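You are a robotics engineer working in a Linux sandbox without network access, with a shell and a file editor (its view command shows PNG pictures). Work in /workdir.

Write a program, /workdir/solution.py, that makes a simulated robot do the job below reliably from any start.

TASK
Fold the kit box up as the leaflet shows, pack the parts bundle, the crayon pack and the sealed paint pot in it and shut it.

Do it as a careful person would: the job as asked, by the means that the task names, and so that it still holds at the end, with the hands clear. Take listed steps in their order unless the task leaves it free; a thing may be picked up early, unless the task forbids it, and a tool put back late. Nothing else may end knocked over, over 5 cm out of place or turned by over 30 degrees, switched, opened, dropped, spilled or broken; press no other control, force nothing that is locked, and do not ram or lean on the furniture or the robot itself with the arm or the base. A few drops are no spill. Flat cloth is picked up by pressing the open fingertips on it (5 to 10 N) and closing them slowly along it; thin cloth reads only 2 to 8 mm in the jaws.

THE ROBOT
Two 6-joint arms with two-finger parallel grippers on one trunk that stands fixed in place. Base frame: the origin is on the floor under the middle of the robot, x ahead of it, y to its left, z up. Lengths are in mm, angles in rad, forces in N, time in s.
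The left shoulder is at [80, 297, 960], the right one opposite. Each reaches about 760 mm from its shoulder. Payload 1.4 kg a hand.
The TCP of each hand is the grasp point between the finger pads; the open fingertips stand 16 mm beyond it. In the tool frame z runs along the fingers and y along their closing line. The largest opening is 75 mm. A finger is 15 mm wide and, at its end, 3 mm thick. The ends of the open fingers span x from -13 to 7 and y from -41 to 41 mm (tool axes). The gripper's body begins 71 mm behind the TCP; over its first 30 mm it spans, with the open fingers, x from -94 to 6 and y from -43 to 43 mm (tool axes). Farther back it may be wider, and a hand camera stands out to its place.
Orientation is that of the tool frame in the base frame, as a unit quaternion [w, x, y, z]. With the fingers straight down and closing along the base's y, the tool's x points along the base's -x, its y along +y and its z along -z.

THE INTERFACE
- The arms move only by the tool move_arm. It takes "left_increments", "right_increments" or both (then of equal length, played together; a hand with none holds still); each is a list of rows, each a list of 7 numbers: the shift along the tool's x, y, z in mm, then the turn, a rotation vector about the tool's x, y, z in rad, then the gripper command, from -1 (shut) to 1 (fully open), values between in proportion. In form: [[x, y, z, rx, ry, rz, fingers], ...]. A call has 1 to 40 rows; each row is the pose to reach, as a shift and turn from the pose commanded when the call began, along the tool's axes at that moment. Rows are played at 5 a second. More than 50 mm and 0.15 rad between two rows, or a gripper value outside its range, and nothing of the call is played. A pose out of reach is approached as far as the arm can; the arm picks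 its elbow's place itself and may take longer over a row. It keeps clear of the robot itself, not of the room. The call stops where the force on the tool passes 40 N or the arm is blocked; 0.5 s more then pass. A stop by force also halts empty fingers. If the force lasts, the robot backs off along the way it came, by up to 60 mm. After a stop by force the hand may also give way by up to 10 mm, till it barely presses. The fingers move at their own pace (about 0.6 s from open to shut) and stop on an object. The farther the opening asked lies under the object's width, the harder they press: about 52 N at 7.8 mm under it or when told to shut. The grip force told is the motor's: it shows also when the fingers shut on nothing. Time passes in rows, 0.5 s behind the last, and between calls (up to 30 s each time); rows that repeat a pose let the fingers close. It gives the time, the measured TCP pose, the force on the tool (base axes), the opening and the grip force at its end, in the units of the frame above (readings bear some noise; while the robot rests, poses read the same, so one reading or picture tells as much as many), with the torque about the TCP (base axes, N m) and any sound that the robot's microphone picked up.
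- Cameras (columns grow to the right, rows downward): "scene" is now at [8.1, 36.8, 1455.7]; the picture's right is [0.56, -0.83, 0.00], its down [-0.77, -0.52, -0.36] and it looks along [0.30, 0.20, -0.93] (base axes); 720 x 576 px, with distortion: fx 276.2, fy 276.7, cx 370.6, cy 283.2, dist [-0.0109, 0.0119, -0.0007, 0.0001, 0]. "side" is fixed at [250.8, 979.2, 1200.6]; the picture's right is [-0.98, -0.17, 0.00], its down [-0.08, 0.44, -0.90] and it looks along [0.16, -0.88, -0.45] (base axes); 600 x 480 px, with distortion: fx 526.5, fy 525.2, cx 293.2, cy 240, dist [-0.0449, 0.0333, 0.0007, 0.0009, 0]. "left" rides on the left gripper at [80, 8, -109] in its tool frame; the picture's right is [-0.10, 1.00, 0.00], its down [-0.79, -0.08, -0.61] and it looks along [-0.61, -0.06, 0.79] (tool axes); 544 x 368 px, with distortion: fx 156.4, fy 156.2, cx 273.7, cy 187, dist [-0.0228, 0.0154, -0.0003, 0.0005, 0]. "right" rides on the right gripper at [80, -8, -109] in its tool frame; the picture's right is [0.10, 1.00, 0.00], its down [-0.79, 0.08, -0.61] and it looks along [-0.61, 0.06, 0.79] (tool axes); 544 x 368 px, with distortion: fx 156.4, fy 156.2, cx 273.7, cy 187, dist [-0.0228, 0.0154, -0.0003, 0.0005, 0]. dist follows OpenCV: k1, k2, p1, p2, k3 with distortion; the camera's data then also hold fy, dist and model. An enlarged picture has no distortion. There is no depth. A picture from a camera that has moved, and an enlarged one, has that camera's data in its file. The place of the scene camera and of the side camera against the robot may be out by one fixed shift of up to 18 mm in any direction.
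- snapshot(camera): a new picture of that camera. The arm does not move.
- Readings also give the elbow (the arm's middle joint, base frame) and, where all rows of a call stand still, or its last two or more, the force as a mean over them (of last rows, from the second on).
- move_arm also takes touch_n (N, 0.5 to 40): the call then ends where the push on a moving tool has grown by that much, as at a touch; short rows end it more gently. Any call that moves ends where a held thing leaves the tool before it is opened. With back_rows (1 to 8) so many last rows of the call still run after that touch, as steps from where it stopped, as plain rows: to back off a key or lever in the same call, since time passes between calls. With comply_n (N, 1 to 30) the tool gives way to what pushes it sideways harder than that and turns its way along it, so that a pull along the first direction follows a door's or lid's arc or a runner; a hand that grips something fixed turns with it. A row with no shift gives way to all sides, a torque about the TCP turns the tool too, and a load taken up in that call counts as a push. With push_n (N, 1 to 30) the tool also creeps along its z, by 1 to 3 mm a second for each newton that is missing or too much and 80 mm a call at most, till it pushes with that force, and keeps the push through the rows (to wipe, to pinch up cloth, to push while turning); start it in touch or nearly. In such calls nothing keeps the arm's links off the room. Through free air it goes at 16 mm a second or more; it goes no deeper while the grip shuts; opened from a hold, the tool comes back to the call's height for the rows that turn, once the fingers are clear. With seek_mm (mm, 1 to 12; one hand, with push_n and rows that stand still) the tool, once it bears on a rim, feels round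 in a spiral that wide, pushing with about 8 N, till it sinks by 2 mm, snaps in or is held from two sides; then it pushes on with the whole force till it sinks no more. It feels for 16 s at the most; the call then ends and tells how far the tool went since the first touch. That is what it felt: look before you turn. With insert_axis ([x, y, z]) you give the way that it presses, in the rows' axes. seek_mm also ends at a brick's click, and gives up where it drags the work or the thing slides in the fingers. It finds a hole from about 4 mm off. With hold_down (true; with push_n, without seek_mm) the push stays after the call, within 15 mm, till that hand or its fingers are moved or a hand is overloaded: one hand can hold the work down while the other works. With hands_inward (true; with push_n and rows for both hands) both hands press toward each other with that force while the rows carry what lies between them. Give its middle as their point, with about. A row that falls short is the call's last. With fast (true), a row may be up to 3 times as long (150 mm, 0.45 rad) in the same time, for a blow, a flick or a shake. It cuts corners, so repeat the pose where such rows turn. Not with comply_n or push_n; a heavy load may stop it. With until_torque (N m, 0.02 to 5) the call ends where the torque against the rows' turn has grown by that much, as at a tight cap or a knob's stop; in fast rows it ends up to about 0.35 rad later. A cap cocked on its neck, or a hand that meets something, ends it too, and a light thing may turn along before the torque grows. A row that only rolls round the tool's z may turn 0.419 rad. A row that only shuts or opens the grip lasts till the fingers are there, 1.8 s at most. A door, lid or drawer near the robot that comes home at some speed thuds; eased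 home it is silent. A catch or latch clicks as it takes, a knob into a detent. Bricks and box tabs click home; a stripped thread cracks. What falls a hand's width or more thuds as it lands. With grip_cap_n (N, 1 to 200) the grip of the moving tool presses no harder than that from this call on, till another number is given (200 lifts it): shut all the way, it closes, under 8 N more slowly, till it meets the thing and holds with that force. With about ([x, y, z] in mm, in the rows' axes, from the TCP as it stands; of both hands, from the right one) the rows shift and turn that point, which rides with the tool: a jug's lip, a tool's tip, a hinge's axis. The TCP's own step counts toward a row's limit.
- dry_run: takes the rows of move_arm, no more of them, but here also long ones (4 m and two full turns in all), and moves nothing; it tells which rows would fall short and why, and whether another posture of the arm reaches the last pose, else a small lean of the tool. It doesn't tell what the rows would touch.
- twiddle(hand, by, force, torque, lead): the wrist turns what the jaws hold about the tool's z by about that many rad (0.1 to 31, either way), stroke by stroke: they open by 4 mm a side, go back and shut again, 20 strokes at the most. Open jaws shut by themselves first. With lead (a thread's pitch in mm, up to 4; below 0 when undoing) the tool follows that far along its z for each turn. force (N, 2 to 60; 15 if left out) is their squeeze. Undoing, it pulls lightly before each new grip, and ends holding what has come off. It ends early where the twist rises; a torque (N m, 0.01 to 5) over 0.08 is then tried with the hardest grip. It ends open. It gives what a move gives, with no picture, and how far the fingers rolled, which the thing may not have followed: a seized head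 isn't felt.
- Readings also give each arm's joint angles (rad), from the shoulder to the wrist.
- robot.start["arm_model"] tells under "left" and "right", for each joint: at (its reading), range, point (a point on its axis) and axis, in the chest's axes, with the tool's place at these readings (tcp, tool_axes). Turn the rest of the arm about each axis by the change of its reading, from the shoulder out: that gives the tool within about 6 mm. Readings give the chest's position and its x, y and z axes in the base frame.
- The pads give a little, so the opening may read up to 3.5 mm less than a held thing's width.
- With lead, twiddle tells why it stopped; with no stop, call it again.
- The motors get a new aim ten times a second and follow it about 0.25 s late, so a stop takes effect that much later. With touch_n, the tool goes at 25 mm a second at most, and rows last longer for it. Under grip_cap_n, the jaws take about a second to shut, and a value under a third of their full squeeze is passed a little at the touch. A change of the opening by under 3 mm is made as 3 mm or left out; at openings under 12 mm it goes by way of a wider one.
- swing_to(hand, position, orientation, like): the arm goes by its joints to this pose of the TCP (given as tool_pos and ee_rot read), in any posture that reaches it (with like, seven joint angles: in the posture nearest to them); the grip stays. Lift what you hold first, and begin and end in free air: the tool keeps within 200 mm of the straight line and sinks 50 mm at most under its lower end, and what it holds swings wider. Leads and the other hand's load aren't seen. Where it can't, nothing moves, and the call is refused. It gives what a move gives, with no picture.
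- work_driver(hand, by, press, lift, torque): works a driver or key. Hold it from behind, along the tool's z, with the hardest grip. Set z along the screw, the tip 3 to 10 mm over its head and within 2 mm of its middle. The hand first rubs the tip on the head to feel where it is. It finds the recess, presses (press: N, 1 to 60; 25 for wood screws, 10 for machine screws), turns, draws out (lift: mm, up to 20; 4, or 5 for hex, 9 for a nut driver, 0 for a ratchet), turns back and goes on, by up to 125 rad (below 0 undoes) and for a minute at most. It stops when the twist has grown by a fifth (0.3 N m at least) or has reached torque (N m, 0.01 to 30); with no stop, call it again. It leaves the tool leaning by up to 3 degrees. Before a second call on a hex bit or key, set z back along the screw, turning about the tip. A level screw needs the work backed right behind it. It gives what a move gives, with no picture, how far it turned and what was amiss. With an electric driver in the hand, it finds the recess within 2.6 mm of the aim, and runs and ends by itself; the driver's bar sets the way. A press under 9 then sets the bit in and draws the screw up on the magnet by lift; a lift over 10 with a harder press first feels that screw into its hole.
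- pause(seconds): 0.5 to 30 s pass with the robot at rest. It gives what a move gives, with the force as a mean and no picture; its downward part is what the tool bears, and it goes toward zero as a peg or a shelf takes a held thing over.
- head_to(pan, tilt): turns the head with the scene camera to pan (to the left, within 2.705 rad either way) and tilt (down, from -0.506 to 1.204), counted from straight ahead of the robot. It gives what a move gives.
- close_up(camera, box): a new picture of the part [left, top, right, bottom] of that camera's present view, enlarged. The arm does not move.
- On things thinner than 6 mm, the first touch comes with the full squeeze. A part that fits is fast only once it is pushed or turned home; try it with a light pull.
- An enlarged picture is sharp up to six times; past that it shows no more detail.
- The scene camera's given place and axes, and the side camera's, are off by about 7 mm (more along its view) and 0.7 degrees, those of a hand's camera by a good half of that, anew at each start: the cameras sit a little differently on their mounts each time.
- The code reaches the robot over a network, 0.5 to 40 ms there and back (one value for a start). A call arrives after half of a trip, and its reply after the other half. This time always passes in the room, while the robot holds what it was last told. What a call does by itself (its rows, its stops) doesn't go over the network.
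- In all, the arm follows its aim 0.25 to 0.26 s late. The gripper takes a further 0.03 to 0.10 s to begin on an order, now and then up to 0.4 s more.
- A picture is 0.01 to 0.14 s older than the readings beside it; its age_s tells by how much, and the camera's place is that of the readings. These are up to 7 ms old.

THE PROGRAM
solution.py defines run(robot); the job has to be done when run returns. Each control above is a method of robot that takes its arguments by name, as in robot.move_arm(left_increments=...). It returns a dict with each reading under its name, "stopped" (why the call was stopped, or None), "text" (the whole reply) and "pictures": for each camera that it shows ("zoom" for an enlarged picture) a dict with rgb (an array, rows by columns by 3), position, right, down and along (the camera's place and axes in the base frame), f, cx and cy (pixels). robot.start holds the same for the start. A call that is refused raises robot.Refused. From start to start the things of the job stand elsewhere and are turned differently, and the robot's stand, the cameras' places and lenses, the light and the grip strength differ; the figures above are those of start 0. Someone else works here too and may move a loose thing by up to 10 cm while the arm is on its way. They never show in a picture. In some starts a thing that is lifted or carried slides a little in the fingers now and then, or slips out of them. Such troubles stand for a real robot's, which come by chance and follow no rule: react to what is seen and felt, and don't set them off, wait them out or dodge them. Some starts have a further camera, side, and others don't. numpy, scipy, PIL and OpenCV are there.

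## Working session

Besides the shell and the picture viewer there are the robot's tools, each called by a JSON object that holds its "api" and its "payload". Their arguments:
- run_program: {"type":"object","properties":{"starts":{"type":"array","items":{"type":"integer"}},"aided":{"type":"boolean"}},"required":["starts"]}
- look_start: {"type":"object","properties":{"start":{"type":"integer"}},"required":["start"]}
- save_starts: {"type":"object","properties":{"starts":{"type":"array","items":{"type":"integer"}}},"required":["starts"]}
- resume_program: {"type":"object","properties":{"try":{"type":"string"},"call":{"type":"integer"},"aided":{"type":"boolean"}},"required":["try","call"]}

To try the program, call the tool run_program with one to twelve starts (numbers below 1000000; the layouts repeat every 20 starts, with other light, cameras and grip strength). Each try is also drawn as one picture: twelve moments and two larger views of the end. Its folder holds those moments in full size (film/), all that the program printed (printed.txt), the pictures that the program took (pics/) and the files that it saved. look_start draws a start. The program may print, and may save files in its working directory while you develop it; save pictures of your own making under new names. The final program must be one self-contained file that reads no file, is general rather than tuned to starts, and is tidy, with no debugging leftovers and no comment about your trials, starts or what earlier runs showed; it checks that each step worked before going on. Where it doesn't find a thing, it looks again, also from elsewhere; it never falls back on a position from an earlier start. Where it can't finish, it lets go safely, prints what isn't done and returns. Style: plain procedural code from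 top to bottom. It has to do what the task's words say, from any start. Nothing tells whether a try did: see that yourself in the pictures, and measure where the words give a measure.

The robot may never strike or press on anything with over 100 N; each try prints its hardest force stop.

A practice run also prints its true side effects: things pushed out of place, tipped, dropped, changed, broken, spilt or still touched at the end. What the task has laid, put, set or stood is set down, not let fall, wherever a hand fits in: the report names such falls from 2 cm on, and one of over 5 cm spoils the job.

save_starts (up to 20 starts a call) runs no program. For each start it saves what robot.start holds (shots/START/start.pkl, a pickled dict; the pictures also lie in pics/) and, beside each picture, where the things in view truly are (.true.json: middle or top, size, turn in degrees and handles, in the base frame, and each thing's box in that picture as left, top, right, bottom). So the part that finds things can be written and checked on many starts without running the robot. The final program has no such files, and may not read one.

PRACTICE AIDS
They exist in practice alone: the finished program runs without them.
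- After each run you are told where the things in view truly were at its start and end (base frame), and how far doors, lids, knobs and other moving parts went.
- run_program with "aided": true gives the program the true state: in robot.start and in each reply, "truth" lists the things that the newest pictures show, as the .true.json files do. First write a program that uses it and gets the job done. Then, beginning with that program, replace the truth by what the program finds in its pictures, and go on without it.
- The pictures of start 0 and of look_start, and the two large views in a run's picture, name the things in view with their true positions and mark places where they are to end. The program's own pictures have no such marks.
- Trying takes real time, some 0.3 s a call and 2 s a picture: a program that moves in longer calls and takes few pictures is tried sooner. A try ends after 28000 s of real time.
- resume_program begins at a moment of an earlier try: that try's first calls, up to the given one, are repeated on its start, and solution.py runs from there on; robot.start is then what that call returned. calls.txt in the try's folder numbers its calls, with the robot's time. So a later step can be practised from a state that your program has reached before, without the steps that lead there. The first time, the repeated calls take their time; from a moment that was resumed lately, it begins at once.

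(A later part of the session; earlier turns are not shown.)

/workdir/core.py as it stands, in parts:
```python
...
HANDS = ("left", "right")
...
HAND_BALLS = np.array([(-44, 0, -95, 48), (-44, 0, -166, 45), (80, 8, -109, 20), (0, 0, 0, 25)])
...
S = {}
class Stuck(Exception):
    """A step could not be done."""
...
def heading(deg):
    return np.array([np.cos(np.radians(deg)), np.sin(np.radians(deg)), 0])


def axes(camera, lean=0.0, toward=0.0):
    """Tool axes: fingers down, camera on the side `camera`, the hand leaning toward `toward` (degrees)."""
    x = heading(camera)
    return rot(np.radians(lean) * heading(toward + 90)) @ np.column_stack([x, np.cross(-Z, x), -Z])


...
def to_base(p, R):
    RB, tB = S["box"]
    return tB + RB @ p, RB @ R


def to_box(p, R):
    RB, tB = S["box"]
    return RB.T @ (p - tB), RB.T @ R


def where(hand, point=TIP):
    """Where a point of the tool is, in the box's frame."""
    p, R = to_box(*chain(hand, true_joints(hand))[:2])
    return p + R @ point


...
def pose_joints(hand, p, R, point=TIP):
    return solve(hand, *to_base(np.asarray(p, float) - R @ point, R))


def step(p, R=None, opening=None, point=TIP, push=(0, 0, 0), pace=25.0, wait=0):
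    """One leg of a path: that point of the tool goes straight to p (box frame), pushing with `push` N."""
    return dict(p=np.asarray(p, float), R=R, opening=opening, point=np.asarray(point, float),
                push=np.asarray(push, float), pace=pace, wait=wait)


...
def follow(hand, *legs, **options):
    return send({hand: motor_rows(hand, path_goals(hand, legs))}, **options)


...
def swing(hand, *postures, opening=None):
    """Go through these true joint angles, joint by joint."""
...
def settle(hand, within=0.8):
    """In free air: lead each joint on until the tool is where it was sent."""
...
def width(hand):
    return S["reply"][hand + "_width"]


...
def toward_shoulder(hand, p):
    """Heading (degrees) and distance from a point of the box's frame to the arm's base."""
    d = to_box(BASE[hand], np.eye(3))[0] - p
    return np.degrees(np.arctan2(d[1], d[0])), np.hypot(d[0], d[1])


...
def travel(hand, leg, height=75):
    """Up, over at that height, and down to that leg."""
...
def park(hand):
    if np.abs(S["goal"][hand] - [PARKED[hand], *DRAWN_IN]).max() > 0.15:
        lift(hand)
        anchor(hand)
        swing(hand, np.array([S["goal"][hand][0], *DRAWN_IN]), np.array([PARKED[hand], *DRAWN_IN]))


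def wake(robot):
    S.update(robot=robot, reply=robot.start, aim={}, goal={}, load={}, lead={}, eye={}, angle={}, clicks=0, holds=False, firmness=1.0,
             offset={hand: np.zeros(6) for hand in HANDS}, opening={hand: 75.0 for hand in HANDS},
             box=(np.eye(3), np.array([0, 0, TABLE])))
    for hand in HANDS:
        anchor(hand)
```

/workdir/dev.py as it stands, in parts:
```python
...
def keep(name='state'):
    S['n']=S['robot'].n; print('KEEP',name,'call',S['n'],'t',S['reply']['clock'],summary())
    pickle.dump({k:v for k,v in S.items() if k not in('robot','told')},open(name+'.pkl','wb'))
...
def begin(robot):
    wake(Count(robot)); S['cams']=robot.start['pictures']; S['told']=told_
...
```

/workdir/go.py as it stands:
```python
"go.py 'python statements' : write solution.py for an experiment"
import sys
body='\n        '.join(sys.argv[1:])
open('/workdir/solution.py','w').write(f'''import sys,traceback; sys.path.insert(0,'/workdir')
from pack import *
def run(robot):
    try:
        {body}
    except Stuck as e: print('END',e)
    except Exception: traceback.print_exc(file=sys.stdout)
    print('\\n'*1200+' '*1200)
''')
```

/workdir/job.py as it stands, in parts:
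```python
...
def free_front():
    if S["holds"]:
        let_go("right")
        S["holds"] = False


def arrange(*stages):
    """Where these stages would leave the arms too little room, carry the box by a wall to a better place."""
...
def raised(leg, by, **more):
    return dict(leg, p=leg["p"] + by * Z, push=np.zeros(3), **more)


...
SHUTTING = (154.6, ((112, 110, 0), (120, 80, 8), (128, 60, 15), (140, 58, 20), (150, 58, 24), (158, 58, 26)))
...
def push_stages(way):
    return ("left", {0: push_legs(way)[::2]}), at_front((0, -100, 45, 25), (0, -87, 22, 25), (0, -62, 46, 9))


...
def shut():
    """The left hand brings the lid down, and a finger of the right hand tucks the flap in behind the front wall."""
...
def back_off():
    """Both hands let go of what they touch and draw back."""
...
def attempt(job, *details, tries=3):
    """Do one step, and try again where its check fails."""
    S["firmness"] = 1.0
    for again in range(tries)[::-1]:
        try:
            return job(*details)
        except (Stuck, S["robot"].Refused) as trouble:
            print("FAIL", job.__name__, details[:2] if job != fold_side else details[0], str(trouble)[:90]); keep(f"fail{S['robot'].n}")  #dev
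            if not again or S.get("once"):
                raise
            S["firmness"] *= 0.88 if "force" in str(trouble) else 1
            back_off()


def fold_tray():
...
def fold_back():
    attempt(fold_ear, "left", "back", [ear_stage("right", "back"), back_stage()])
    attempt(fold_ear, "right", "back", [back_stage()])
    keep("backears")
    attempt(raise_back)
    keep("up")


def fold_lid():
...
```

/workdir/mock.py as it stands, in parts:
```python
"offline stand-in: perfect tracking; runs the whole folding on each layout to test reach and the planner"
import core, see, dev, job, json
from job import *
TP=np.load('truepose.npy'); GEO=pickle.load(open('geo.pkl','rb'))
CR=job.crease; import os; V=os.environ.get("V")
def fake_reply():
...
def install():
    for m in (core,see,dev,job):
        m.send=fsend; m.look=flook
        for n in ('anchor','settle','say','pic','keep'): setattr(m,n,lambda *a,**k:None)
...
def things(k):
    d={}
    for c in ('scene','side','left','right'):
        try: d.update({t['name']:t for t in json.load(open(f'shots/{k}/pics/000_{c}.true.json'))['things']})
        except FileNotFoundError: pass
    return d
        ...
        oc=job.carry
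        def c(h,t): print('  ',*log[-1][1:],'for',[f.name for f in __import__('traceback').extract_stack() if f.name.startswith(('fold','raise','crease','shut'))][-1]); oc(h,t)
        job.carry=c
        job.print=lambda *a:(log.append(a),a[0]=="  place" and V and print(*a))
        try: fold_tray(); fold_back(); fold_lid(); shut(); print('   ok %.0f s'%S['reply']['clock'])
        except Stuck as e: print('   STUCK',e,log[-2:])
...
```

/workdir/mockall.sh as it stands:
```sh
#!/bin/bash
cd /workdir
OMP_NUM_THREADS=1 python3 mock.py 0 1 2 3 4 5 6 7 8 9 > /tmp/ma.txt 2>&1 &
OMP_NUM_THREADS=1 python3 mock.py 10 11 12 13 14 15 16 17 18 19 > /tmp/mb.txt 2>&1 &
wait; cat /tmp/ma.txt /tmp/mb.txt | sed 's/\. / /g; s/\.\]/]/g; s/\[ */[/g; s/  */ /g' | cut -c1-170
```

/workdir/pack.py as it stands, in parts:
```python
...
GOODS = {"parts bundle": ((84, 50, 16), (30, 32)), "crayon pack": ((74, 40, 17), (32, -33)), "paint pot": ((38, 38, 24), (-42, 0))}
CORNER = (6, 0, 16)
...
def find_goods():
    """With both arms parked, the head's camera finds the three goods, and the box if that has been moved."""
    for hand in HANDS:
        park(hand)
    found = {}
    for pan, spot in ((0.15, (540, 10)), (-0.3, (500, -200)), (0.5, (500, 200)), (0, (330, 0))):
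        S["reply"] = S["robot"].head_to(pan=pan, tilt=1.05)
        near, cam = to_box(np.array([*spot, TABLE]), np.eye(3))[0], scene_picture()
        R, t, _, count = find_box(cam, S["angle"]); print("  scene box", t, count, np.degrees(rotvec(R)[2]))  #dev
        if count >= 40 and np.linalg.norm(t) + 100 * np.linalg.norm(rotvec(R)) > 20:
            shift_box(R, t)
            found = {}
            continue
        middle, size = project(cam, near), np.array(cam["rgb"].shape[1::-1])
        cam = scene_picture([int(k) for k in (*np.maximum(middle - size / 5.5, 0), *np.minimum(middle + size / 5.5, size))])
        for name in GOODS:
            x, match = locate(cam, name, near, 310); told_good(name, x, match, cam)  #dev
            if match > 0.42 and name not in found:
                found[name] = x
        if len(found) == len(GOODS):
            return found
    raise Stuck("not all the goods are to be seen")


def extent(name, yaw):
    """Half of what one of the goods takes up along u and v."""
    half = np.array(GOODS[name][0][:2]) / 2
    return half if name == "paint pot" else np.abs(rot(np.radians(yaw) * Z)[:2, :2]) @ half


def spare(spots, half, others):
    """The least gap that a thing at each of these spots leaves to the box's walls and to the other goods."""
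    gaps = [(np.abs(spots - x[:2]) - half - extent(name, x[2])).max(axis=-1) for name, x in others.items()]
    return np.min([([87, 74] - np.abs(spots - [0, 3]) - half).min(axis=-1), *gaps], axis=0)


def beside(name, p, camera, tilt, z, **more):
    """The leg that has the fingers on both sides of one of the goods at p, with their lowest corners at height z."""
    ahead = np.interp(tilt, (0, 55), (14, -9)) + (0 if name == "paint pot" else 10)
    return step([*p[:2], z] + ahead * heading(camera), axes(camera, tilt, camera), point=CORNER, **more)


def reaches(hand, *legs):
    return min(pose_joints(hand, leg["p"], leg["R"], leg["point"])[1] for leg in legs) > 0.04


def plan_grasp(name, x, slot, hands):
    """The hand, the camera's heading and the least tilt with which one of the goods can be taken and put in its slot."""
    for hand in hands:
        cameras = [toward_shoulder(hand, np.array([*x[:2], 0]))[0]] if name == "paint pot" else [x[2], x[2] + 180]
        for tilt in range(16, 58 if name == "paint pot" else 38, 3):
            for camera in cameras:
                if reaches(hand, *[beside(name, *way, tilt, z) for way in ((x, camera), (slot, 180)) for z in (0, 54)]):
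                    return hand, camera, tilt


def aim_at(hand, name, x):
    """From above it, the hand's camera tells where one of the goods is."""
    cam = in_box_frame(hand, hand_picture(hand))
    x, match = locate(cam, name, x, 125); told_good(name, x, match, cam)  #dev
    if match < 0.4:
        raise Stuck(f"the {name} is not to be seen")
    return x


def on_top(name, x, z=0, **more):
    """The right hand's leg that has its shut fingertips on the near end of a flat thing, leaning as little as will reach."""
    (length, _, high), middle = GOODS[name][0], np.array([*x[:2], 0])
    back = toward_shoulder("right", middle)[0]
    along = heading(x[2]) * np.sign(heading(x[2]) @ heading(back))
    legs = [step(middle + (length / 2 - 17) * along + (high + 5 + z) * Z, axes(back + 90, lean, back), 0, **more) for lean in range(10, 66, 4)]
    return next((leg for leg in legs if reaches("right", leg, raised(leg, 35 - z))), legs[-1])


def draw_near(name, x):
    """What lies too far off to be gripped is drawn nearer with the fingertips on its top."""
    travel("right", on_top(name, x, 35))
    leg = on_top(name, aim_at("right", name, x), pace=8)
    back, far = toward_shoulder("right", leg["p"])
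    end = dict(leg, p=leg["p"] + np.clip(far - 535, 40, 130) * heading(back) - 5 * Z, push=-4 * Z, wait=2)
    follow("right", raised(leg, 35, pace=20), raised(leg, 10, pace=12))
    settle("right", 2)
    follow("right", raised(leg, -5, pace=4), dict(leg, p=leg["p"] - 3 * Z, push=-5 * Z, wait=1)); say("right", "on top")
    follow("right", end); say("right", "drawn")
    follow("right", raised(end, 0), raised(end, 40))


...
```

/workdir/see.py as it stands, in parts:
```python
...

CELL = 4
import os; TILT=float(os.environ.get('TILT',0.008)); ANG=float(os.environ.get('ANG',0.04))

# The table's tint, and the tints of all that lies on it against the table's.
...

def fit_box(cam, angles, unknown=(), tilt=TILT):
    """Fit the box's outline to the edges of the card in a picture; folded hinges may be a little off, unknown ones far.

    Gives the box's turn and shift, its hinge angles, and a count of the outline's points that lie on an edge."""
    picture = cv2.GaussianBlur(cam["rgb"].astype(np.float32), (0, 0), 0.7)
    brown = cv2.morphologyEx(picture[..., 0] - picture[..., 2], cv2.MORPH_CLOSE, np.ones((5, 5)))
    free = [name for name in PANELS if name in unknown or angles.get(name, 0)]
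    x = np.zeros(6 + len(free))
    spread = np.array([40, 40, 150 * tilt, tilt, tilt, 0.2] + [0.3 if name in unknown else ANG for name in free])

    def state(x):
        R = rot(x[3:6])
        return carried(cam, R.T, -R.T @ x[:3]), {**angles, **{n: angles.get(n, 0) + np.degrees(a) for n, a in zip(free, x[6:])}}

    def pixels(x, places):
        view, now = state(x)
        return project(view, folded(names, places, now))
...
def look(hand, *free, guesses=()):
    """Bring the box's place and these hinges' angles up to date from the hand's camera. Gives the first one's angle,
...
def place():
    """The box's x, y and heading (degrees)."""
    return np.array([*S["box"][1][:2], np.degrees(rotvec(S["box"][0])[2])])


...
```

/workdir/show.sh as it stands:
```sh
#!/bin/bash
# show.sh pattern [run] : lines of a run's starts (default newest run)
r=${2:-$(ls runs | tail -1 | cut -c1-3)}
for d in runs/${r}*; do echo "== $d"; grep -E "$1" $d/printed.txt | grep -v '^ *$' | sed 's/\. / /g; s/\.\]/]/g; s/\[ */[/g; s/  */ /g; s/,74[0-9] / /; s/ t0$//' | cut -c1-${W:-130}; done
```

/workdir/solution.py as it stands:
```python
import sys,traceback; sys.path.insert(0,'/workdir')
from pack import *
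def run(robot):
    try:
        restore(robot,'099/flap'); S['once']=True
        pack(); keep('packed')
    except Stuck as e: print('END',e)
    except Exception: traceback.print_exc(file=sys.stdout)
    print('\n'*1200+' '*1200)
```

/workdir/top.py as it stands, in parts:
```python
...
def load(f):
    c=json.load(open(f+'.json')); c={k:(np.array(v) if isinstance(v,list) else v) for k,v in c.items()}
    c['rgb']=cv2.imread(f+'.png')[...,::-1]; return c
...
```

```bash
cd /workdir; python3 - <<'E'
s=open('pack.py').read()
a=s.index('def draw_near')
s=s[:a]+'''def draw_near(name, x, slot):
    """What lies too far off to be gripped is drawn nearer with the fingertips on its top."""
    travel("right", on_top(name, x, 35))
    x = aim_at("right", name, x)
    leg = on_top(name, x, pace=8)
    back = heading(toward_shoulder("right", leg["p"])[0])
    far = next((far for far in range(20, 150, 10) if plan_grasp(name, x + far * back, slot, ["right"])), 150) + 15
    end = dict(leg, p=leg["p"] + far * back - 5 * Z, push=-4 * Z, wait=2)
    follow("right", raised(leg, 35, pace=20), raised(leg, 10, pace=12))
    settle("right", 2)
    follow("right", raised(leg, -5, pace=4), dict(leg, p=leg["p"] - 3 * Z, push=-5 * Z, wait=1)); say("right", "on top")
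    follow("right", end); say("right", "drawn")
    follow("right", raised(end, 0), raised(end, 40))


def put_in(name, x, packed):
    """Take one of the goods and set it down in the box, clear of those that are packed."""
    (_, wide, _), usual = GOODS[name]
    spots = np.stack(np.meshgrid(np.arange(-70, 71, 2), np.arange(-55, 56, 2)), axis=-1).reshape(-1, 2)
    slot = spots[(np.minimum(spare(spots, extent(name, 0) + [0, 6], packed), 4) - np.linalg.norm(spots - usual, axis=1) / 40).argmax()]
    plan = plan_grasp(name, x, slot, HANDS[::-1]); print("  plan", name, x, slot, plan)  #dev
    if not plan:
        return draw_near(name, x, slot)
    hand, camera, tilt = plan
    travel(hand, beside(name, x, camera, tilt, 60, opening=wide + 24))
    x = aim_at(hand, name, x)
    plan = plan_grasp(name, x, slot, [hand], 0.01)
    if not plan:
        raise Stuck(f"the {name} is out of reach")
    at = lambda z, **more: beside(name, x, *plan[1:], z, **more)
    over = lambda z, **more: beside(name, slot, 180, plan[2], z, **more)
    follow(hand, at(54), at(32, pace=12))
    settle(hand, 1.5)
    follow(hand, at(1, pace=6, wait=1)); say(hand, "down", CORNER)
    if where(hand, CORNER)[2] > 14:
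        raise Stuck(f"the fingers did not get round the {name}")
    follow(hand, at(2, opening=0, wait=6), grip_cap_n=28); say(hand, "grip", CORNER)
    if abs(width(hand) - wide + 2) > 6:
        raise Stuck(f"the fingers did not get hold of the {name}")
    way_back = [pose_joints(hand, leg["p"], leg["R"], CORNER)[0] for leg in (at(54), at(20), at(2))]
    try:
        follow(hand, at(54, pace=12), over(54, pace=18)); say(hand, "over", CORNER)
        look(hand)
        follow(hand, over(54))
    except Stuck:
        swing(hand, *way_back)
        raise
    if width(hand) < wide - 10:
        raise Stuck(f"the {name} slipped out of the fingers")
    follow(hand, over(30, pace=10))
    settle(hand, 1.5)
    follow(hand, over(0, pace=6, wait=2)); say(hand, "set", CORNER)
    follow(hand, over(1, opening=wide + 9, wait=3), over(54, pace=12)); say(hand, "off", CORNER)


def pack():
    """Till all the goods lie in the box, the nearest one that does not is put in."""
    slots = "right", {0: [beside(name, slot, 180, 34, z) for name, (_, slot) in GOODS.items() for z in (0, 54)]}
    for _ in range(12):
        arrange(slots, *push_stages(SHUTTING))
        free_front()
        goods = find_goods()
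        packed = {name: x for name, x in goods.items()
                  if spare(x[:2], extent(name, x[2]), {other: y for other, y in goods.items() if other != name}) > -4}
        if len(packed) == len(goods):
            return
        name = min(goods.keys() - packed.keys(), key=lambda name: toward_shoulder("right", goods[name] * [1, 1, 0])[1])
        keep(f"good{S['robot'].n}")
        try:
            put_in(name, goods[name], packed)
        except Stuck as trouble:
            print("FAIL", trouble)  #dev
            back_off()
    raise Stuck("not all the goods are in the box")


def run(robot):
    steps = [("folding the box", (fold_tray, fold_back, fold_lid)), ("packing the goods", (lambda: attempt(pack, tries=2),)),
             ("shutting the box", (lambda: attempt(shut),))]
    begin(robot)
    try:
        attempt(calibrate)
        keep("cal")
        while steps:
            for part in steps[0][1]:
                part()
            keep(steps[0][0].split()[0])
            steps.pop(0)
    except (Stuck, robot.Refused) as trouble:
        print(f"Not done: {', '.join(name for name, _ in steps)} ({trouble}).")
        S["holds"] = False
        back_off()
    for hand in HANDS:
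        park(hand)
'''
s=s.replace('''def reaches(hand, *legs):
    return min(pose_joints(hand, leg["p"], leg["R"], leg["point"])[1] for leg in legs) > 0.04''','''def room_for(hand, *legs):
    return min(pose_joints(hand, leg["p"], leg["R"], leg["point"])[1] for leg in legs)''')
s=s.replace('def plan_grasp(name, x, slot, hands):','def plan_grasp(name, x, slot, hands, room=0.06):')
s=s.replace('if reaches(hand, *[beside(name, *way, tilt, z) for way in ((x, camera), (slot, 180)) for z in (0, 54)]):','if room_for(hand, *[beside(name, *way, tilt, z) for way in ((x, camera), (slot, 180)) for z in (0, 54)]) > room:')
s=s.replace('if reaches("right", leg, raised(leg, 35 - z)))','if room_for("right", leg, raised(leg, 35 - z)) > 0.04)')
s=s.replace('if match > 0.42 and name not in found','if match > 0.5 and name not in found').replace('if match < 0.4:','if match < 0.42:')
open('pack.py','w').write(s)
s=open('mock.py').read()
s=s.replace("import core, see, dev, job, json\nfrom job import *","import core, see, dev, job, pack as packmod, json\nfrom pack import *")
s=s.replace("for m in (core,see,dev,job):","for m in (core,see,dev,job,packmod):")
s=s.replace("        try: fold_tray(); fold_back(); fold_lid(); shut();","""        th=things(k); G={n:np.array([*th[n.replace('paint','sealed paint')]['centre'][:2],th[n.replace('paint','sealed paint')]['yaw']],float) for n in GOODS}
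        def inbox(n): return np.array([*to_box(np.array([*G[n][:2],740]),np.eye(3))[0][:2],G[n][2]-place()[2]])
        def setg(n,x): G[n]=np.array([*to_base(np.array([*x[:2],0]),np.eye(3))[0][:2],x[2]+place()[2]])
        packmod.find_goods=lambda:([park(h) for h in HANDS],{n:inbox(n) for n in G})[1]; packmod.aim_at=lambda h,n,x:x; packmod.print=lambda *a:log.append(a)
        def fput(n,x,packed):
            packmod.width=lambda h:GOODS[n][0][1]-2; i=len(log); PUT(n,x,packed); plan=log[i][-1]
            if plan: setg(n,[*log[i][-2],0]); print('    ',n[:5],plan[0][0],plan[2],end='')
            else:
                d=where('right')-on_top(n,x)['p']; setg(n,x+d*[1,1,0]); print('     drag',n[:5],int(np.hypot(*d[:2])),end='')
        packmod.put_in=fput
        try: fold_tray(); fold_back(); fold_lid(); pack(); shut();""")
s=s.replace("CR=job.crease;","CR=job.crease; PUT=packmod.put_in;").replace("'crease','shut')","'crease','shut','pack')")
open('mock.py','w').write(s)
E
./mockall.sh | grep -vE "fold_side|fold_ear|raise_back|fold_wing$"
```

```text
== 0 [360 256 23]
 [440 180 52] -0.11 -> [400 110 24] [27 40 31 31] for pack
 drag crayo 64 crayo r 34 parts l 34 paint r 55 ok 576 s
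== 1 [347 184 37]
 [440 180 52] -0.11 -> [400 130 24] [28 40 32 96] for pack
 paint r 16 crayo r 22 parts r 34 ok 545 s
== 2 [422 123 72]
 [450 160 52] -0.03 -> [430 130 36] [25 46 128 178] for pack
 paint r 16 drag crayo 95 crayo r 28 drag parts 164 parts r 31 ok 582 s
== 3 [323 158 63]
 [450 180 52] -0.18 -> [410 130 28] [27 33 25 112] for pack
 parts r 28 crayo r 22 paint r 19 ok 545 s
== 4 [431 137 54]
 [450 160 52] -0.03 -> [430 130 36] [25 46 56 78] for pack
 parts l 37 crayo l 37 paint l 46 ok 552 s
== 5 [300 151 25]
 [440 160 52] 0.04 -> [410 130 28] [27 53 27 84] for pack
 parts r 28 crayo r 37 paint r 34 ok 553 s
== 6 [407 192 53]
 [450 160 52] -0.03 -> [430 130 40] [25 46 30 82] for pack
 parts r 31 crayo l 28 paint r 46 ok 543 s
== 7 [380 55 29]
 paint r 16 crayo r 34 drag parts 95 parts r 25 ok 555 s
== 8 [393 165 44]
 [450 160 52] -0.03 -> [430 130 36] [25 46 99 125] for pack
 crayo r 28 parts r 31 paint r 28 ok 537 s
== 9 [341 171 47]
 paint r 22 crayo r 28 parts l 37 ok 530 s
== 10 [404 273 20]
 [450 170 52] -0.10 -> [380 140 20] [25 39 34 36] for pack
 paint r 25 crayo l 28 parts l 37 ok 559 s
== 11 [336 211 39]
 [450 180 52] -0.18 -> [390 130 20] [29 33 29 83] for pack
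 paint r 16 drag crayo 45 crayo r 28 drag parts 125 parts r 28 ok 593 s
== 12 [363 231 13]
 [450 160 52] -0.03 -> [430 130 36] [25 46 61 75] for pack
 parts l 31 crayo l 37 paint l 46 ok 558 s
== 13 [333 202 69]
 [440 180 52] -0.11 -> [430 150 44] [16 31 19 133] for pack
 paint r 34 crayo r 34 drag parts 35 parts r 34 ok 567 s
== 14 [377 249 68]
 [450 170 52] -0.10 -> [430 130 36] [25 39 33 131] for pack
 parts l 25 drag crayo 114 crayo r 28 paint l 52 ok 581 s
== 15 [390 110 19]
 [450 160 52] -0.03 -> [430 130 36] [25 46 70 142] for pack
 drag parts 34 parts r 31 drag crayo 64 crayo r 34 drag paint 35 paint r 52 ok 608 s
== 16 [311 93 24]
 paint r 22 crayo r 28 drag parts 35 parts r 28 ok 548 s
== 17 [368 93 31]
 paint r 16 crayo r 31 drag parts 65 parts r 31 ok 550 s
== 18 [376 122 35]
 [450 160 52] -0.03 -> [430 130 36] [25 46 85 142] for pack
 paint r 16 drag crayo 34 crayo r 28 drag parts 104 parts r 31 ok 584 s
== 19 [366 97 21]
 [450 160 52] -0.03 -> [430 130 36] [25 46 89 149] for pack
 paint r 25 crayo r 31 drag parts 35 parts r 31 ok 559 s
```

```bash
cd /workdir; ./show.sh . 087 | tail -9 | cut -c1-200; python3 - <<'E'
import pickle,numpy as np
G=pickle.load(open('/workdir/geo.pkl','rb'))
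for k in (0,12,14,15): print(k,G[k]['board'].round().tolist())
E
```

```text
up l [10.7 -7.7 55.9] lean [-0 1] F [-3 4 -1] w74.9 g0 
crayon pack [68.9 -321.7 6.5] -72.0 None ['kit box', 'parts bundle', 'inside', 'crayon pack', 'sealed paint pot', 'box leaflet']
pinned r [67.4 -320.4 20.7] lean [-23 6] F [6 -1 4] w0.0 g44 
dragged r [49.9 -315.8 21.8] lean [-24 6] F [8 -1 3] w0.0 g45 
(array([50.2, -317.1, 6.5]), -72.0)
sealed paint pot [-6.8 -348 7 ] -72.0 None ['kit box', 'parts bundle', 'inside', 'crayon pack', 'sealed paint pot', 'goods board']
pinned r [-9 -348 26.9] lean [-11 4] F [4 -1 3] w0.0 g45 
dragged r [-28.6 -340.8 26.6] lean [-12 4] F [1 1 3] w0.0 g45 
(array([-26.1, -340.6, 7 ]), -71.0)
0 [[641.0, 196.0], [775.0, -27.0], [663.0, -94.0], [529.0, 129.0], [641.0, 196.0]]
12 [[464.0, -45.0], [663.0, 122.0], [746.0, 23.0], [547.0, -144.0], [464.0, -45.0]]
14 [[462.0, 16.0], [710.0, 92.0], [748.0, -32.0], [500.0, -108.0], [462.0, 16.0]]
15 [[623.0, 82.0], [822.0, -85.0], [739.0, -184.0], [540.0, -17.0], [623.0, 82.0]]
```

```bash
cd /workdir; python3 - <<'E'
s=open('pack.py').read()
s=s.replace('''    """The leg that has the fingers on both sides of one of the goods at p, with their lowest corners at height z."""
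    ahead = np.interp(tilt, (0, 55), (14, -9)) + (0 if name == "paint pot" else 10)
    return step([*p[:2], z] + ahead * heading(camera), axes(camera, tilt, camera), point=CORNER, **more)
''','''    """The leg that has the fingers on both sides of one of the goods at p, with their lowest corners at height z, or
    as much higher as keeps the camera off the table."""
    ahead = np.interp(tilt, (0, 40, 55), (14, -2, -5)) + (0 if name == "paint pot" else 10)
    return step([*p[:2], max(z, tilt - 39)] + ahead * heading(camera), axes(camera, tilt, camera), point=CORNER, **more)
''')
s=s.replace('''                if room_for(hand, *[beside(name, *way, tilt, z) for way in ((x, camera), (slot, 180)) for z in (0, 54)]) > room:
                    return hand, camera, tilt
''','''                legs = [beside(name, *way, tilt, z) for way in ((x, camera), (slot, 180)) for z in (0, 54)]
                u, v, z = legs[0]["p"] + legs[0]["R"] @ (HAND_BALLS[2, :3] - CORNER)
                if room_for(hand, *legs) > room and (z > 58 or abs(u) > 122 or v < -110):
                    return hand, camera, tilt
''')
s=s.replace('if where(hand, CORNER)[2] > 14:','if where(hand, CORNER)[2] > at(7)["p"][2] + 8:')
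s=s.replace('''follow(hand, over(0, pace=6, wait=2)); say''','''follow(hand, over(3, pace=6), over(3, push=-2 * Z, wait=2)); say''')
s=s.replace('''follow(hand, over(1, opening=wide + 9, wait=3), over(54, pace=12))''','''follow(hand, over(3, opening=wide + 9, wait=3), over(54, pace=12))''')
open('pack.py','w').write(s)
s=open('see.py').read()
s=s.replace('''CELL = 4
import os; TILT=float(os.environ.get('TILT',0.008)); ANG=float(os.environ.get('ANG',0.04))
''','''CELL = 4
''').replace('tilt=TILT','tilt=0.008').replace('else ANG for','else 0.04 for')
open('see.py','w').write(s)
E
cat > build.py <<'E'
"build the self-contained solution.py (or another file name) from core/see/job/pack"
import re,sys,ast,builtins
head=open('head.txt').read()
out=[]
for f in ('core','see','job','pack'):
    L=[]
    for l in open(f+'.py').read().split('\n'):
        if re.match(r'from (core|see|dev|job) import',l): continue
        if l.endswith('#dev'):
            m=re.match(r'(\s*\S.*?); (print|told_good)\(',l)
            if m and not l.strip().startswith(('print','told','if')): L.append(m.group(1))
            continue
        l=re.sub(r'; say\(.*$','',l)
        if re.match(r'\s*(pic|keep)\(',l): continue
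        l=l.replace(' or S.get("once")','').replace('begin(robot)','wake(robot)')
        L.append(l)
    out.append('\n'.join(L).strip('\n'))
src=head+'\n\n\n'.join(out)+'\n'
src=re.sub(r'except ([^\n]*) as trouble:\n((?:(?!trouble)[^\n]*\n){1,2}?)(?=\s{0,4}\S)',lambda m:m.group(0),src)
tree=ast.parse(src)
names={n.id for n in ast.walk(tree) if isinstance(n,ast.Name) and isinstance(n.ctx,ast.Load)}
bound={n.id for n in ast.walk(tree) if isinstance(n,ast.Name) and not isinstance(n.ctx,ast.Load)}|{n.name for n in ast.walk(tree) if isinstance(n,(ast.FunctionDef,ast.ClassDef,ast.ExceptHandler))}|{n.arg for n in ast.walk(tree) if isinstance(n,ast.arg)}|{(a.asname or a.name) for n in ast.walk(tree) if isinstance(n,(ast.Import,ast.ImportFrom)) for a in n.names}
print('undefined',names-bound-set(dir(builtins)),'unused',bound-names-{None,'_','run'},'lines',src.count('\n'),'longest',max(map(len,src.split('\n'))))
open(sys.argv[1] if len(sys.argv)>1 else 'solution.py','w').write(src)
E
cat > head.txt <<'E'
"""Fold the kit box, pack the three goods in it and shut it.

Card springs back, so each hinge is bent past the angle at which it is to stay. Places are given in the box's own
frame, which the cameras bring up to date before each step. Lengths are in mm, forces in N.
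"""
E
python3 build.py /tmp/sol.py; ./mockall.sh | grep -E "==|ok|STUCK" | paste - - | cut -c1-150; python3 go.py "import pack as P; P.run(robot)"
```

```text
undefined set() unused {'minimize'} lines 1483 longest 143
== 0 [360 256 23]	 drag crayo 64 crayo r 34 parts l 34 paint r 55 ok 575 s
== 1 [347 184 37]	 paint r 16 crayo r 22 parts r 31 ok 545 s
== 2 [422 123 72]	 paint r 16 drag crayo 95 crayo r 28 drag parts 164 parts r 31 ok 582 s
== 3 [323 158 63]	 parts r 28 crayo r 22 paint r 19 ok 545 s
== 4 [431 137 54]	 drag parts 54 parts r 31 drag crayo 124 crayo r 28 drag paint 64 paint r 49 ok 613 s
== 5 [300 151 25]	 parts r 28 crayo r 37 paint r 31 ok 553 s
== 6 [407 192 53]	 parts r 31 crayo l 28 paint r 46 ok 542 s
== 7 [380 55 29]	 paint r 16 crayo r 34 drag parts 95 parts r 25 ok 555 s
== 8 [393 165 44]	 crayo r 28 parts r 31 paint r 28 ok 537 s
== 9 [341 171 47]	 paint r 22 crayo r 28 drag parts 45 parts r 28 ok 549 s
== 10 [404 273 20]	 paint r 25 crayo l 28 parts l 37 ok 560 s
== 11 [336 211 39]	 paint r 16 drag crayo 45 crayo r 28 drag parts 125 parts r 28 ok 594 s
== 12 [363 231 13]	 parts l 31 drag crayo 105 crayo r 28 paint r 55 ok 574 s
== 13 [333 202 69]	 paint r 34 crayo r 34 drag parts 35 parts r 34 ok 568 s
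== 14 [377 249 68]	 parts l 25 drag crayo 114 crayo r 28 paint r 55 ok 575 s
== 15 [390 110 19]	 drag parts 34 parts r 31 drag crayo 64 crayo r 34 drag paint 35 paint r 49 ok 606 s
== 16 [311 93 24]	 paint r 22 crayo r 28 parts r 37 ok 528 s
== 17 [368 93 31]	 paint r 16 crayo r 31 drag parts 65 parts r 31 ok 550 s
== 18 [376 122 35]	 paint r 16 drag crayo 34 crayo r 28 drag parts 104 parts r 31 ok 584 s
== 19 [366 97 21]	 paint r 25 crayo r 31 drag parts 35 parts r 31 ok 560 s
```

{"api": "run_program", "payload": {"starts": [20,24,27,32], "aided": true}}

```text
start 20: the program ran to its end; ended at 33 s after 30 calls; force stops 0; side effects: none; picture: runs/102_start20/film.png
truly, at the start (base frame, mm): kit box middle [360.0, 256.0, 741.0], turned 23.0 degrees; parts bundle middle [610.0, 120.0, 755.0], turned 31.0 degrees; kit box inside top [359.0, 257.0, 743.0], turned 23.0 degrees; crayon pack middle [652.0, 51.0, 755.0], turned 31.0 degrees; sealed paint pot middle [693.0, -17.0, 759.0], turned 31.0 degrees; kit box left side middle [256.0, 212.0, 741.0], turned to 0.0 degrees (shut 90.0, open 0.0); kit box front wall middle [398.0, 163.0, 741.0], turned to -0.0 degrees (shut 90.0, open 0.0); kit box left front ear middle [295.0, 119.0, 741.0], turned to 0.0 degrees (shut 90.0, open 0.0); kit box back wall middle [321.0, 348.0, 741.0], turned to -0.0 degrees (shut 90.0, open 0.0); kit box left back ear middle [218.0, 304.0, 741.0], turned to 0.0 degrees (shut 90.0, open 0.0); kit box wall top middle [407.0, 143.0, 741.0], turned to 0.0 degrees (shut 90.0, open 0.0); kit box inner wall middle [415.0, 123.0, 741.0], turned to 0.0 degrees (shut 90.0, open 0.0); kit box right side middle [464.0, 299.0, 741.0], turned to 0.0 degrees (shut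 90.0, open 0.0); kit box right front ear middle [502.0, 206.0, 741.0], turned to 0.0 degrees (shut 90.0, open 0.0); kit box right back ear middle [425.0, 391.0, 741.0], turned to 0.0 degrees (shut 90.0, open 0.0); kit box lid middle [284.0, 436.0, 741.0], turned to 0.0 degrees (shut 90.0, open 0.0)
truly, at the end (base frame, mm): kit box middle [360.0, 256.0, 741.0], turned 23.0 degrees; parts bundle middle [610.0, 120.0, 755.0], turned 31.0 degrees; kit box inside top [359.0, 257.0, 743.0], turned 23.0 degrees; crayon pack middle [652.0, 51.0, 755.0], turned 31.0 degrees; sealed paint pot middle [693.0, -17.0, 759.0], turned 31.0 degrees; kit box lid flap middle [249.0, 519.0, 741.0], turned to 0.0 degrees (shut 90.0, open 0.0); kit box left lid wing middle [188.0, 398.0, 741.0], turned to 0.0 degrees (shut 90.0, open 0.0); kit box lid middle [284.0, 436.0, 741.0], turned to 0.0 degrees (shut 90.0, open 0.0); kit box right lid wing middle [378.0, 478.0, 741.0], turned to 0.0 degrees (shut 90.0, open 0.0); kit box left back ear middle [218.0, 304.0, 741.0], turned to 0.0 degrees (shut 90.0, open 0.0); kit box back wall middle [321.0, 348.0, 741.0], turned to -0.0 degrees (shut 90.0, open 0.0); kit box right back ear middle [425.0, 391.0, 741.0], turned to 0.0 degrees (shut 90.0, open 0.0)
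truly, parts that move: kit box left side turns from 90 (shut) to 0 (open) degrees: 0 at the start, 0 to 0 on the way, 0 at the end; kit box front wall turns from 90 (shut) to 0 (open) degrees: -0 at the start, -0 to -0 on the way, -0 at the end; kit box left front ear turns from 90 (shut) to 0 (open) degrees: 0 at the start, 0 to 0 on the way, 0 at the end; kit box back wall turns from 90 (shut) to 0 (open) degrees: -0 at the start, -0 to -0 on the way, -0 at the end; kit box left back ear turns from 90 (shut) to 0 (open) degrees: 0 at the start, 0 to 0 on the way, 0 at the end; kit box wall top turns from 90 (shut) to 0 (open) degrees: 0 at the start, 0 to 0 on the way, 0 at the end; kit box inner wall turns from 90 (shut) to 0 (open) degrees: 0 at the start, 0 to 0 on the way, 0 at the end; kit box right side turns from 90 (shut) to 0 (open) degrees: 0 at the start, 0 to 0 on the way, 0 at the end
256 23
Not done: folding the box, packing the goods, shutting the box (the box is not to be seen).

start 24: the program ran to its end; ended at 365 s after 221 calls; force stops 0; side effects: none; picture: runs/102_start24/film.png
truly, at the start (base frame, mm): kit box middle [431.0, 137.0, 741.0], turned 54.0 degrees; parts bundle middle [594.0, -34.0, 755.0], turned 146.0 degrees; kit box inside top [430.0, 138.0, 743.0], turned 54.0 degrees; crayon pack middle [639.0, 33.0, 755.0], turned 146.0 degrees; sealed paint pot middle [684.0, 99.0, 759.0], turned 146.0 degrees; kit box left front ear middle [446.0, -13.0, 741.0], turned to 0.0 degrees (shut 90.0, open 0.0); kit box left side middle [365.0, 46.0, 741.0], turned to 0.0 degrees (shut 90.0, open 0.0); kit box back wall middle [350.0, 196.0, 741.0], turned to -0.0 degrees (shut 90.0, open 0.0); kit box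 lid middle [274.0, 253.0, 741.0], turned to 0.0 degrees (shut 90.0, open 0.0); kit box right back ear middle [418.0, 286.0, 741.0], turned to 0.0 degrees (shut 90.0, open 0.0); kit box right lid wing middle [333.0, 337.0, 741.0], turned to 0.0 degrees (shut 90.0, open 0.0); kit box left lid wing middle [211.0, 171.0, 741.0], turned to 0.0 degrees (shut 90.0, open 0.0); kit box left back ear middle [285.0, 105.0, 741.0], turned to 0.0 degrees (shut 90.0, open 0.0); kit box lid flap middle [201.0, 306.0, 741.0], turned to 0.0 degrees (shut 90.0, open 0.0); kit box right side middle [498.0, 228.0, 741.0], turned to 0.0 degrees (shut 90.0, open 0.0); kit box front wall middle [512.0, 78.0, 741.0], turned to -0.0 degrees (shut 90.0, open 0.0)
truly, at the end (base frame, mm): kit box middle [404.0, 156.0, 742.0], turned 52.0 degrees; parts bundle middle [596.0, -34.0, 755.0], turned 145.0 degrees; kit box inside top [402.0, 157.0, 743.0], turned 52.0 degrees; crayon pack middle [641.0, 32.0, 755.0], turned 146.0 degrees; sealed paint pot middle [686.0, 98.0, 759.0], turned 146.0 degrees; kit box lid flap middle [178.0, 331.0, 742.0], turned to 1.2 degrees (shut 90.0, open 0.0); kit box right lid wing middle [311.0, 359.0, 742.0], turned to 1.4 degrees (shut 90.0, open 0.0); kit box lid middle [249.0, 275.0, 741.0], turned to 0.1 degrees (shut 90.0, open 0.0)
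truly, parts that move: kit box left front ear turns from 90 (shut) to 0 (open) degrees: 0 at the start, -23.9 to 130.1 on the way, 79.2 at the end; kit box left side turns from 90 (shut) to 0 (open) degrees: 0 at the start, 0 to 146.3 on the way, 83.8 at the end; kit box back wall turns from 90 (shut) to 0 (open) degrees: -0 at the start, -0.7 to 14.8 on the way, -0.1 at the end; kit box lid turns from 90 (shut) to 0 (open) degrees: 0 at the start, -0.1 to 13.2 on the way, 0.1 at the end; kit box right back ear turns from 90 (shut) to 0 (open) degrees: 0 at the start, -15.3 to 0.1 on the way, -2.8 at the end; kit box right lid wing turns from 90 (shut) to 0 (open) degrees: 0 at the start, 0 to 2.2 on the way, 1.4 at the end; kit box left lid wing turns from 90 (shut) to 0 (open) degrees: 0 at the start, 0 to 0.2 on the way, 0.2 at the end; kit box left back ear turns from 90 (shut) to 0 (open) degrees: 0 at the start, -24.4 to 0.4 on the way, -9.5 at the end
 (stopped in row 4 (right hand): the arm was blocked; the commanded pose is now the measured one).

start 27: the program ran to its end; ended at 393 s after 240 calls; force stops 0; side effects: none; picture: runs/102_start27/film.png
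truly, at the start (base frame, mm): kit box middle [380.0, 55.0, 741.0], turned 29.0 degrees; parts bundle middle [650.0, -102.0, 755.0], turned -53.0 degrees; kit box inside top [380.0, 57.0, 743.0], turned 29.0 degrees; crayon pack middle [586.0, -151.0, 755.0], turned -53.0 degrees; sealed paint pot middle [523.0, -199.0, 759.0], turned -53.0 degrees; kit box left back ear middle [234.0, 88.0, 741.0], turned to 0.0 degrees (shut 90.0, open 0.0); kit box back wall middle [332.0, 143.0, 741.0], turned to -0.0 degrees (shut 90.0, open 0.0); kit box left side middle [282.0, 1.0, 741.0], turned to 0.0 degrees (shut 90.0, open 0.0); kit box left lid wing middle [195.0, 179.0, 741.0], turned to 0.0 degrees (shut 90.0, open 0.0); kit box lid middle [287.0, 226.0, 741.0], turned to 0.0 degrees (shut 90.0, open 0.0); kit box left front ear middle [331.0, -87.0, 741.0], turned to 0.0 degrees (shut 90.0, open 0.0); kit box right back ear middle [431.0, 196.0, 741.0], turned to 0.0 degrees (shut 90.0, open 0.0); kit box front wall middle [429.0, -33.0, 741.0], turned to -0.0 degrees (shut 90.0, open 0.0); kit box right side middle [479.0, 109.0, 741.0], turned to 0.0 degrees (shut 90.0, open 0.0); kit box lid flap middle [243.0, 306.0, 741.0], turned to 0.0 degrees (shut 90.0, open 0.0); kit box right lid wing middle [376.0, 278.0, 741.0], turned to 0.0 degrees (shut 90.0, open 0.0)
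truly, at the end (base frame, mm): kit box middle [376.0, 140.0, 742.0], turned 49.0 degrees; parts bundle middle [650.0, -102.0, 755.0], turned -53.0 degrees; kit box inside top [374.0, 141.0, 743.0], turned 49.0 degrees; crayon pack middle [586.0, -151.0, 755.0], turned -53.0 degrees; sealed paint pot middle [523.0, -199.0, 759.0], turned -53.0 degrees; kit box lid flap middle [160.0, 328.0, 742.0], turned to 1.1 degrees (shut 90.0, open 0.0); kit box right lid wing middle [294.0, 348.0, 742.0], turned to 1.4 degrees (shut 90.0, open 0.0); kit box lid middle [228.0, 268.0, 741.0], turned to 0.0 degrees (shut 90.0, open 0.0); kit box right back ear middle [364.0, 278.0, 760.0], turned to -1.4 degrees (shut 90.0, open 0.0); t-shirt leaflet middle [362.0, 899.0, 873.0], turned -45.0 degrees; kit box left lid wing middle [159.0, 192.0, 742.0], turned to 0.1 degrees (shut 90.0, open 0.0)
truly, parts that move: kit box left back ear turns from 90 (shut) to 0 (open) degrees: 0 at the start, -28.4 to 0.4 on the way, -11.2 at the end; kit box back wall turns from 90 (shut) to 0 (open) degrees: -0 at the start, -0.9 to 14.8 on the way, -0 at the end; kit box left side turns from 90 (shut) to 0 (open) degrees: 0 at the start, 0 to 148.3 on the way, 83.6 at the end; kit box left lid wing turns from 90 (shut) to 0 (open) degrees: 0 at the start, 0 to 0.1 on the way, 0.1 at the end; kit box lid turns from 90 (shut) to 0 (open) degrees: 0 at the start, -0.4 to 13.5 on the way, 0 at the end; kit box left front ear turns from 90 (shut) to 0 (open) degrees: 0 at the start, -28 to 129.7 on the way, 81.6 at the end; kit box right back ear turns from 90 (shut) to 0 (open) degrees: 0 at the start, -14.4 to 0.1 on the way, -1.4 at the end; kit box front wall turns from 90 (shut) to 0 (open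) degrees: -0 at the start, -0 to 92.2 on the way, 51.5 at the end
 (stopped in row 3 (right hand): the arm was blocked; the commanded pose is now the measured one).

start 32: the program ran to its end; ended at 211 s after 124 calls; force stops 0; side effects: none; picture: runs/102_start32/film.png
truly, at the start (base frame, mm): kit box middle [363.0, 231.0, 741.0], turned 13.0 degrees; parts bundle middle [544.0, -62.0, 755.0], turned 130.0 degrees; kit box inside top [363.0, 233.0, 743.0], turned 13.0 degrees; crayon pack middle [605.0, -11.0, 755.0], turned 130.0 degrees; sealed paint pot middle [666.0, 41.0, 759.0], turned 130.0 degrees; kit box left side middle [253.0, 207.0, 741.0], turned to 0.0 degrees (shut 90.0, open 0.0); kit box back wall middle [342.0, 329.0, 741.0], turned to -0.0 degrees (shut 90.0, open 0.0); kit box left back ear middle [232.0, 304.0, 741.0], turned to 0.0 degrees (shut 90.0, open 0.0); kit box front wall middle [385.0, 133.0, 741.0], turned to -0.0 degrees (shut 90.0, open 0.0); kit box inner wall middle [394.0, 91.0, 741.0], turned to 0.0 degrees (shut 90.0, open 0.0); kit box left front ear middle [276.0, 108.0, 741.0], turned to 0.0 degrees (shut 90.0, open 0.0); kit box wall top middle [390.0, 112.0, 741.0], turned to 0.0 degrees (shut 90.0, open 0.0); kit box right side middle [473.0, 255.0, 741.0], turned to 0.0 degrees (shut 90.0, open 0.0); kit box lid middle [321.0, 422.0, 741.0], turned to 0.0 degrees (shut 90.0, open 0.0); kit box left lid wing middle [219.0, 402.0, 741.0], turned to 0.0 degrees (shut 90.0, open 0.0); kit box right back ear middle [451.0, 352.0, 741.0], turned to 0.0 degrees (shut 90.0, open 0.0)
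truly, at the end (base frame, mm): kit box middle [369.0, 230.0, 741.0], turned 14.0 degrees; parts bundle middle [544.0, -62.0, 755.0], turned 130.0 degrees; kit box inside top [369.0, 232.0, 743.0], turned 14.0 degrees; crayon pack middle [605.0, -11.0, 755.0], turned 130.0 degrees; sealed paint pot middle [666.0, 41.0, 759.0], turned 130.0 degrees; kit box left lid wing middle [222.0, 397.0, 742.0], turned to -0.0 degrees (shut 90.0, open 0.0); kit box lid flap middle [301.0, 508.0, 742.0], turned to -0.0 degrees (shut 90.0, open 0.0); kit box lid middle [322.0, 420.0, 742.0], turned to -0.1 degrees (shut 90.0, open 0.0); kit box left back ear middle [236.0, 300.0, 742.0], turned to 0.0 degrees (shut 90.0, open 0.0); kit box back wall middle [345.0, 327.0, 742.0], turned to 0.1 degrees (shut 90.0, open 0.0); kit box right lid wing middle [422.0, 447.0, 742.0], turned to 0.0 degrees (shut 90.0, open 0.0)
truly, parts that move: kit box left side turns from 90 (shut) to 0 (open) degrees: 0 at the start, 0 to 0 on the way, -0 at the end; kit box back wall turns from 90 (shut) to 0 (open) degrees: -0 at the start, -0 to 0.2 on the way, 0.1 at the end; kit box left back ear turns from 90 (shut) to 0 (open) degrees: 0 at the start, 0 to 0 on the way, 0 at the end; kit box front wall turns from 90 (shut) to 0 (open) degrees: -0 at the start, -0 to 0.1 on the way, 0.1 at the end; kit box inner wall turns from 90 (shut) to 0 (open) degrees: 0 at the start, 0 to 0 on the way, -0 at the end; kit box left front ear turns from 90 (shut) to 0 (open) degrees: 0 at the start, 0 to 0 on the way, 0 at the end; kit box wall top turns from 90 (shut) to 0 (open) degrees: 0 at the start, 0 to 0 on the way, -0 at the end; kit box right side turns from 90 (shut) to 0 (open) degrees: 0 at the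 start, 0 to 0.7 on the way, 0.3 at the end
4
Not done: folding the box, packing the goods, shutting the box (the right side did not come up).
```

```bash
cd /workdir; W=170 ./show.sh 'FAIL|Not done|Error|END|KEEP (sides|ears|front|up|flap|pack|shut)|  !'
```

```text
== runs/102_start20
FAIL calibrate () the box is not to be seen
FAIL calibrate () the box is not to be seen
FAIL calibrate () the box is not to be seen
Not done: folding the box, packing the goods, shutting the box (the box is not to be seen).
== runs/102_start24
FAIL fold_side right the right side did not come up
 ! stopped in row 5 (left hand): the held thing left the tool; the commanded p []
 ! stopped in row 7 (left hand): the held thing left the tool; the commanded p []
KEEP sides call 123 t 222.7 LS=84 RS=81 LFE=-9 LBE=-10 box 398,166 53
KEEP ears call 150 t 274.4 LS=77 RS=78 LFE=75 RFE=79 LBE=-10 box 399,165 53
 ! stopped in row 4 (right hand): the held thing left the tool; the commanded []
 ! stopped in row 3 (right hand): the held thing left the tool; the commanded []
 ! stopped in row 4 (right hand): the arm was blocked; the commanded pose is n []
FAIL fold_front () stopped in row 4 (right hand): the arm was blocked; the commanded pose is now the measured
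Not done: folding the box, packing the goods, shutting the box (stopped in row 4 (right hand): the arm was blocked; the commanded pose is now the measured one).
== runs/102_start27
FAIL fold_side right the right side did not come up
FAIL fold_side left the left side did not come up
KEEP sides call 135 t 244.4 LS=85 RS=82 LFE=-11 LBE=-11 box 394,120 51
KEEP ears call 169 t 304.4 LS=78 RS=76 LFE=75 RFE=84 LBE=-11 box 382,135 51
 ! stopped in row 5 (right hand): the held thing left the tool; the commanded []
 ! stopped in row 3 (right hand): the held thing left the tool; the commanded []
 ! stopped in row 3 (right hand): the arm was blocked; the commanded pose is n []
FAIL fold_front () stopped in row 3 (right hand): the arm was blocked; the commanded pose is now the measured
Not done: folding the box, packing the goods, shutting the box (stopped in row 3 (right hand): the arm was blocked; the commanded pose is now the measured one).
== runs/102_start32
FAIL fold_side right the right side did not come up
FAIL fold_side right the right side did not come up
FAIL fold_side right the right side did not come up
FAIL fold_side right the right side did not come up
FAIL fold_side right the right side did not come up
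Not done: folding the box, packing the goods, shutting the box (the right side did not come up).
```

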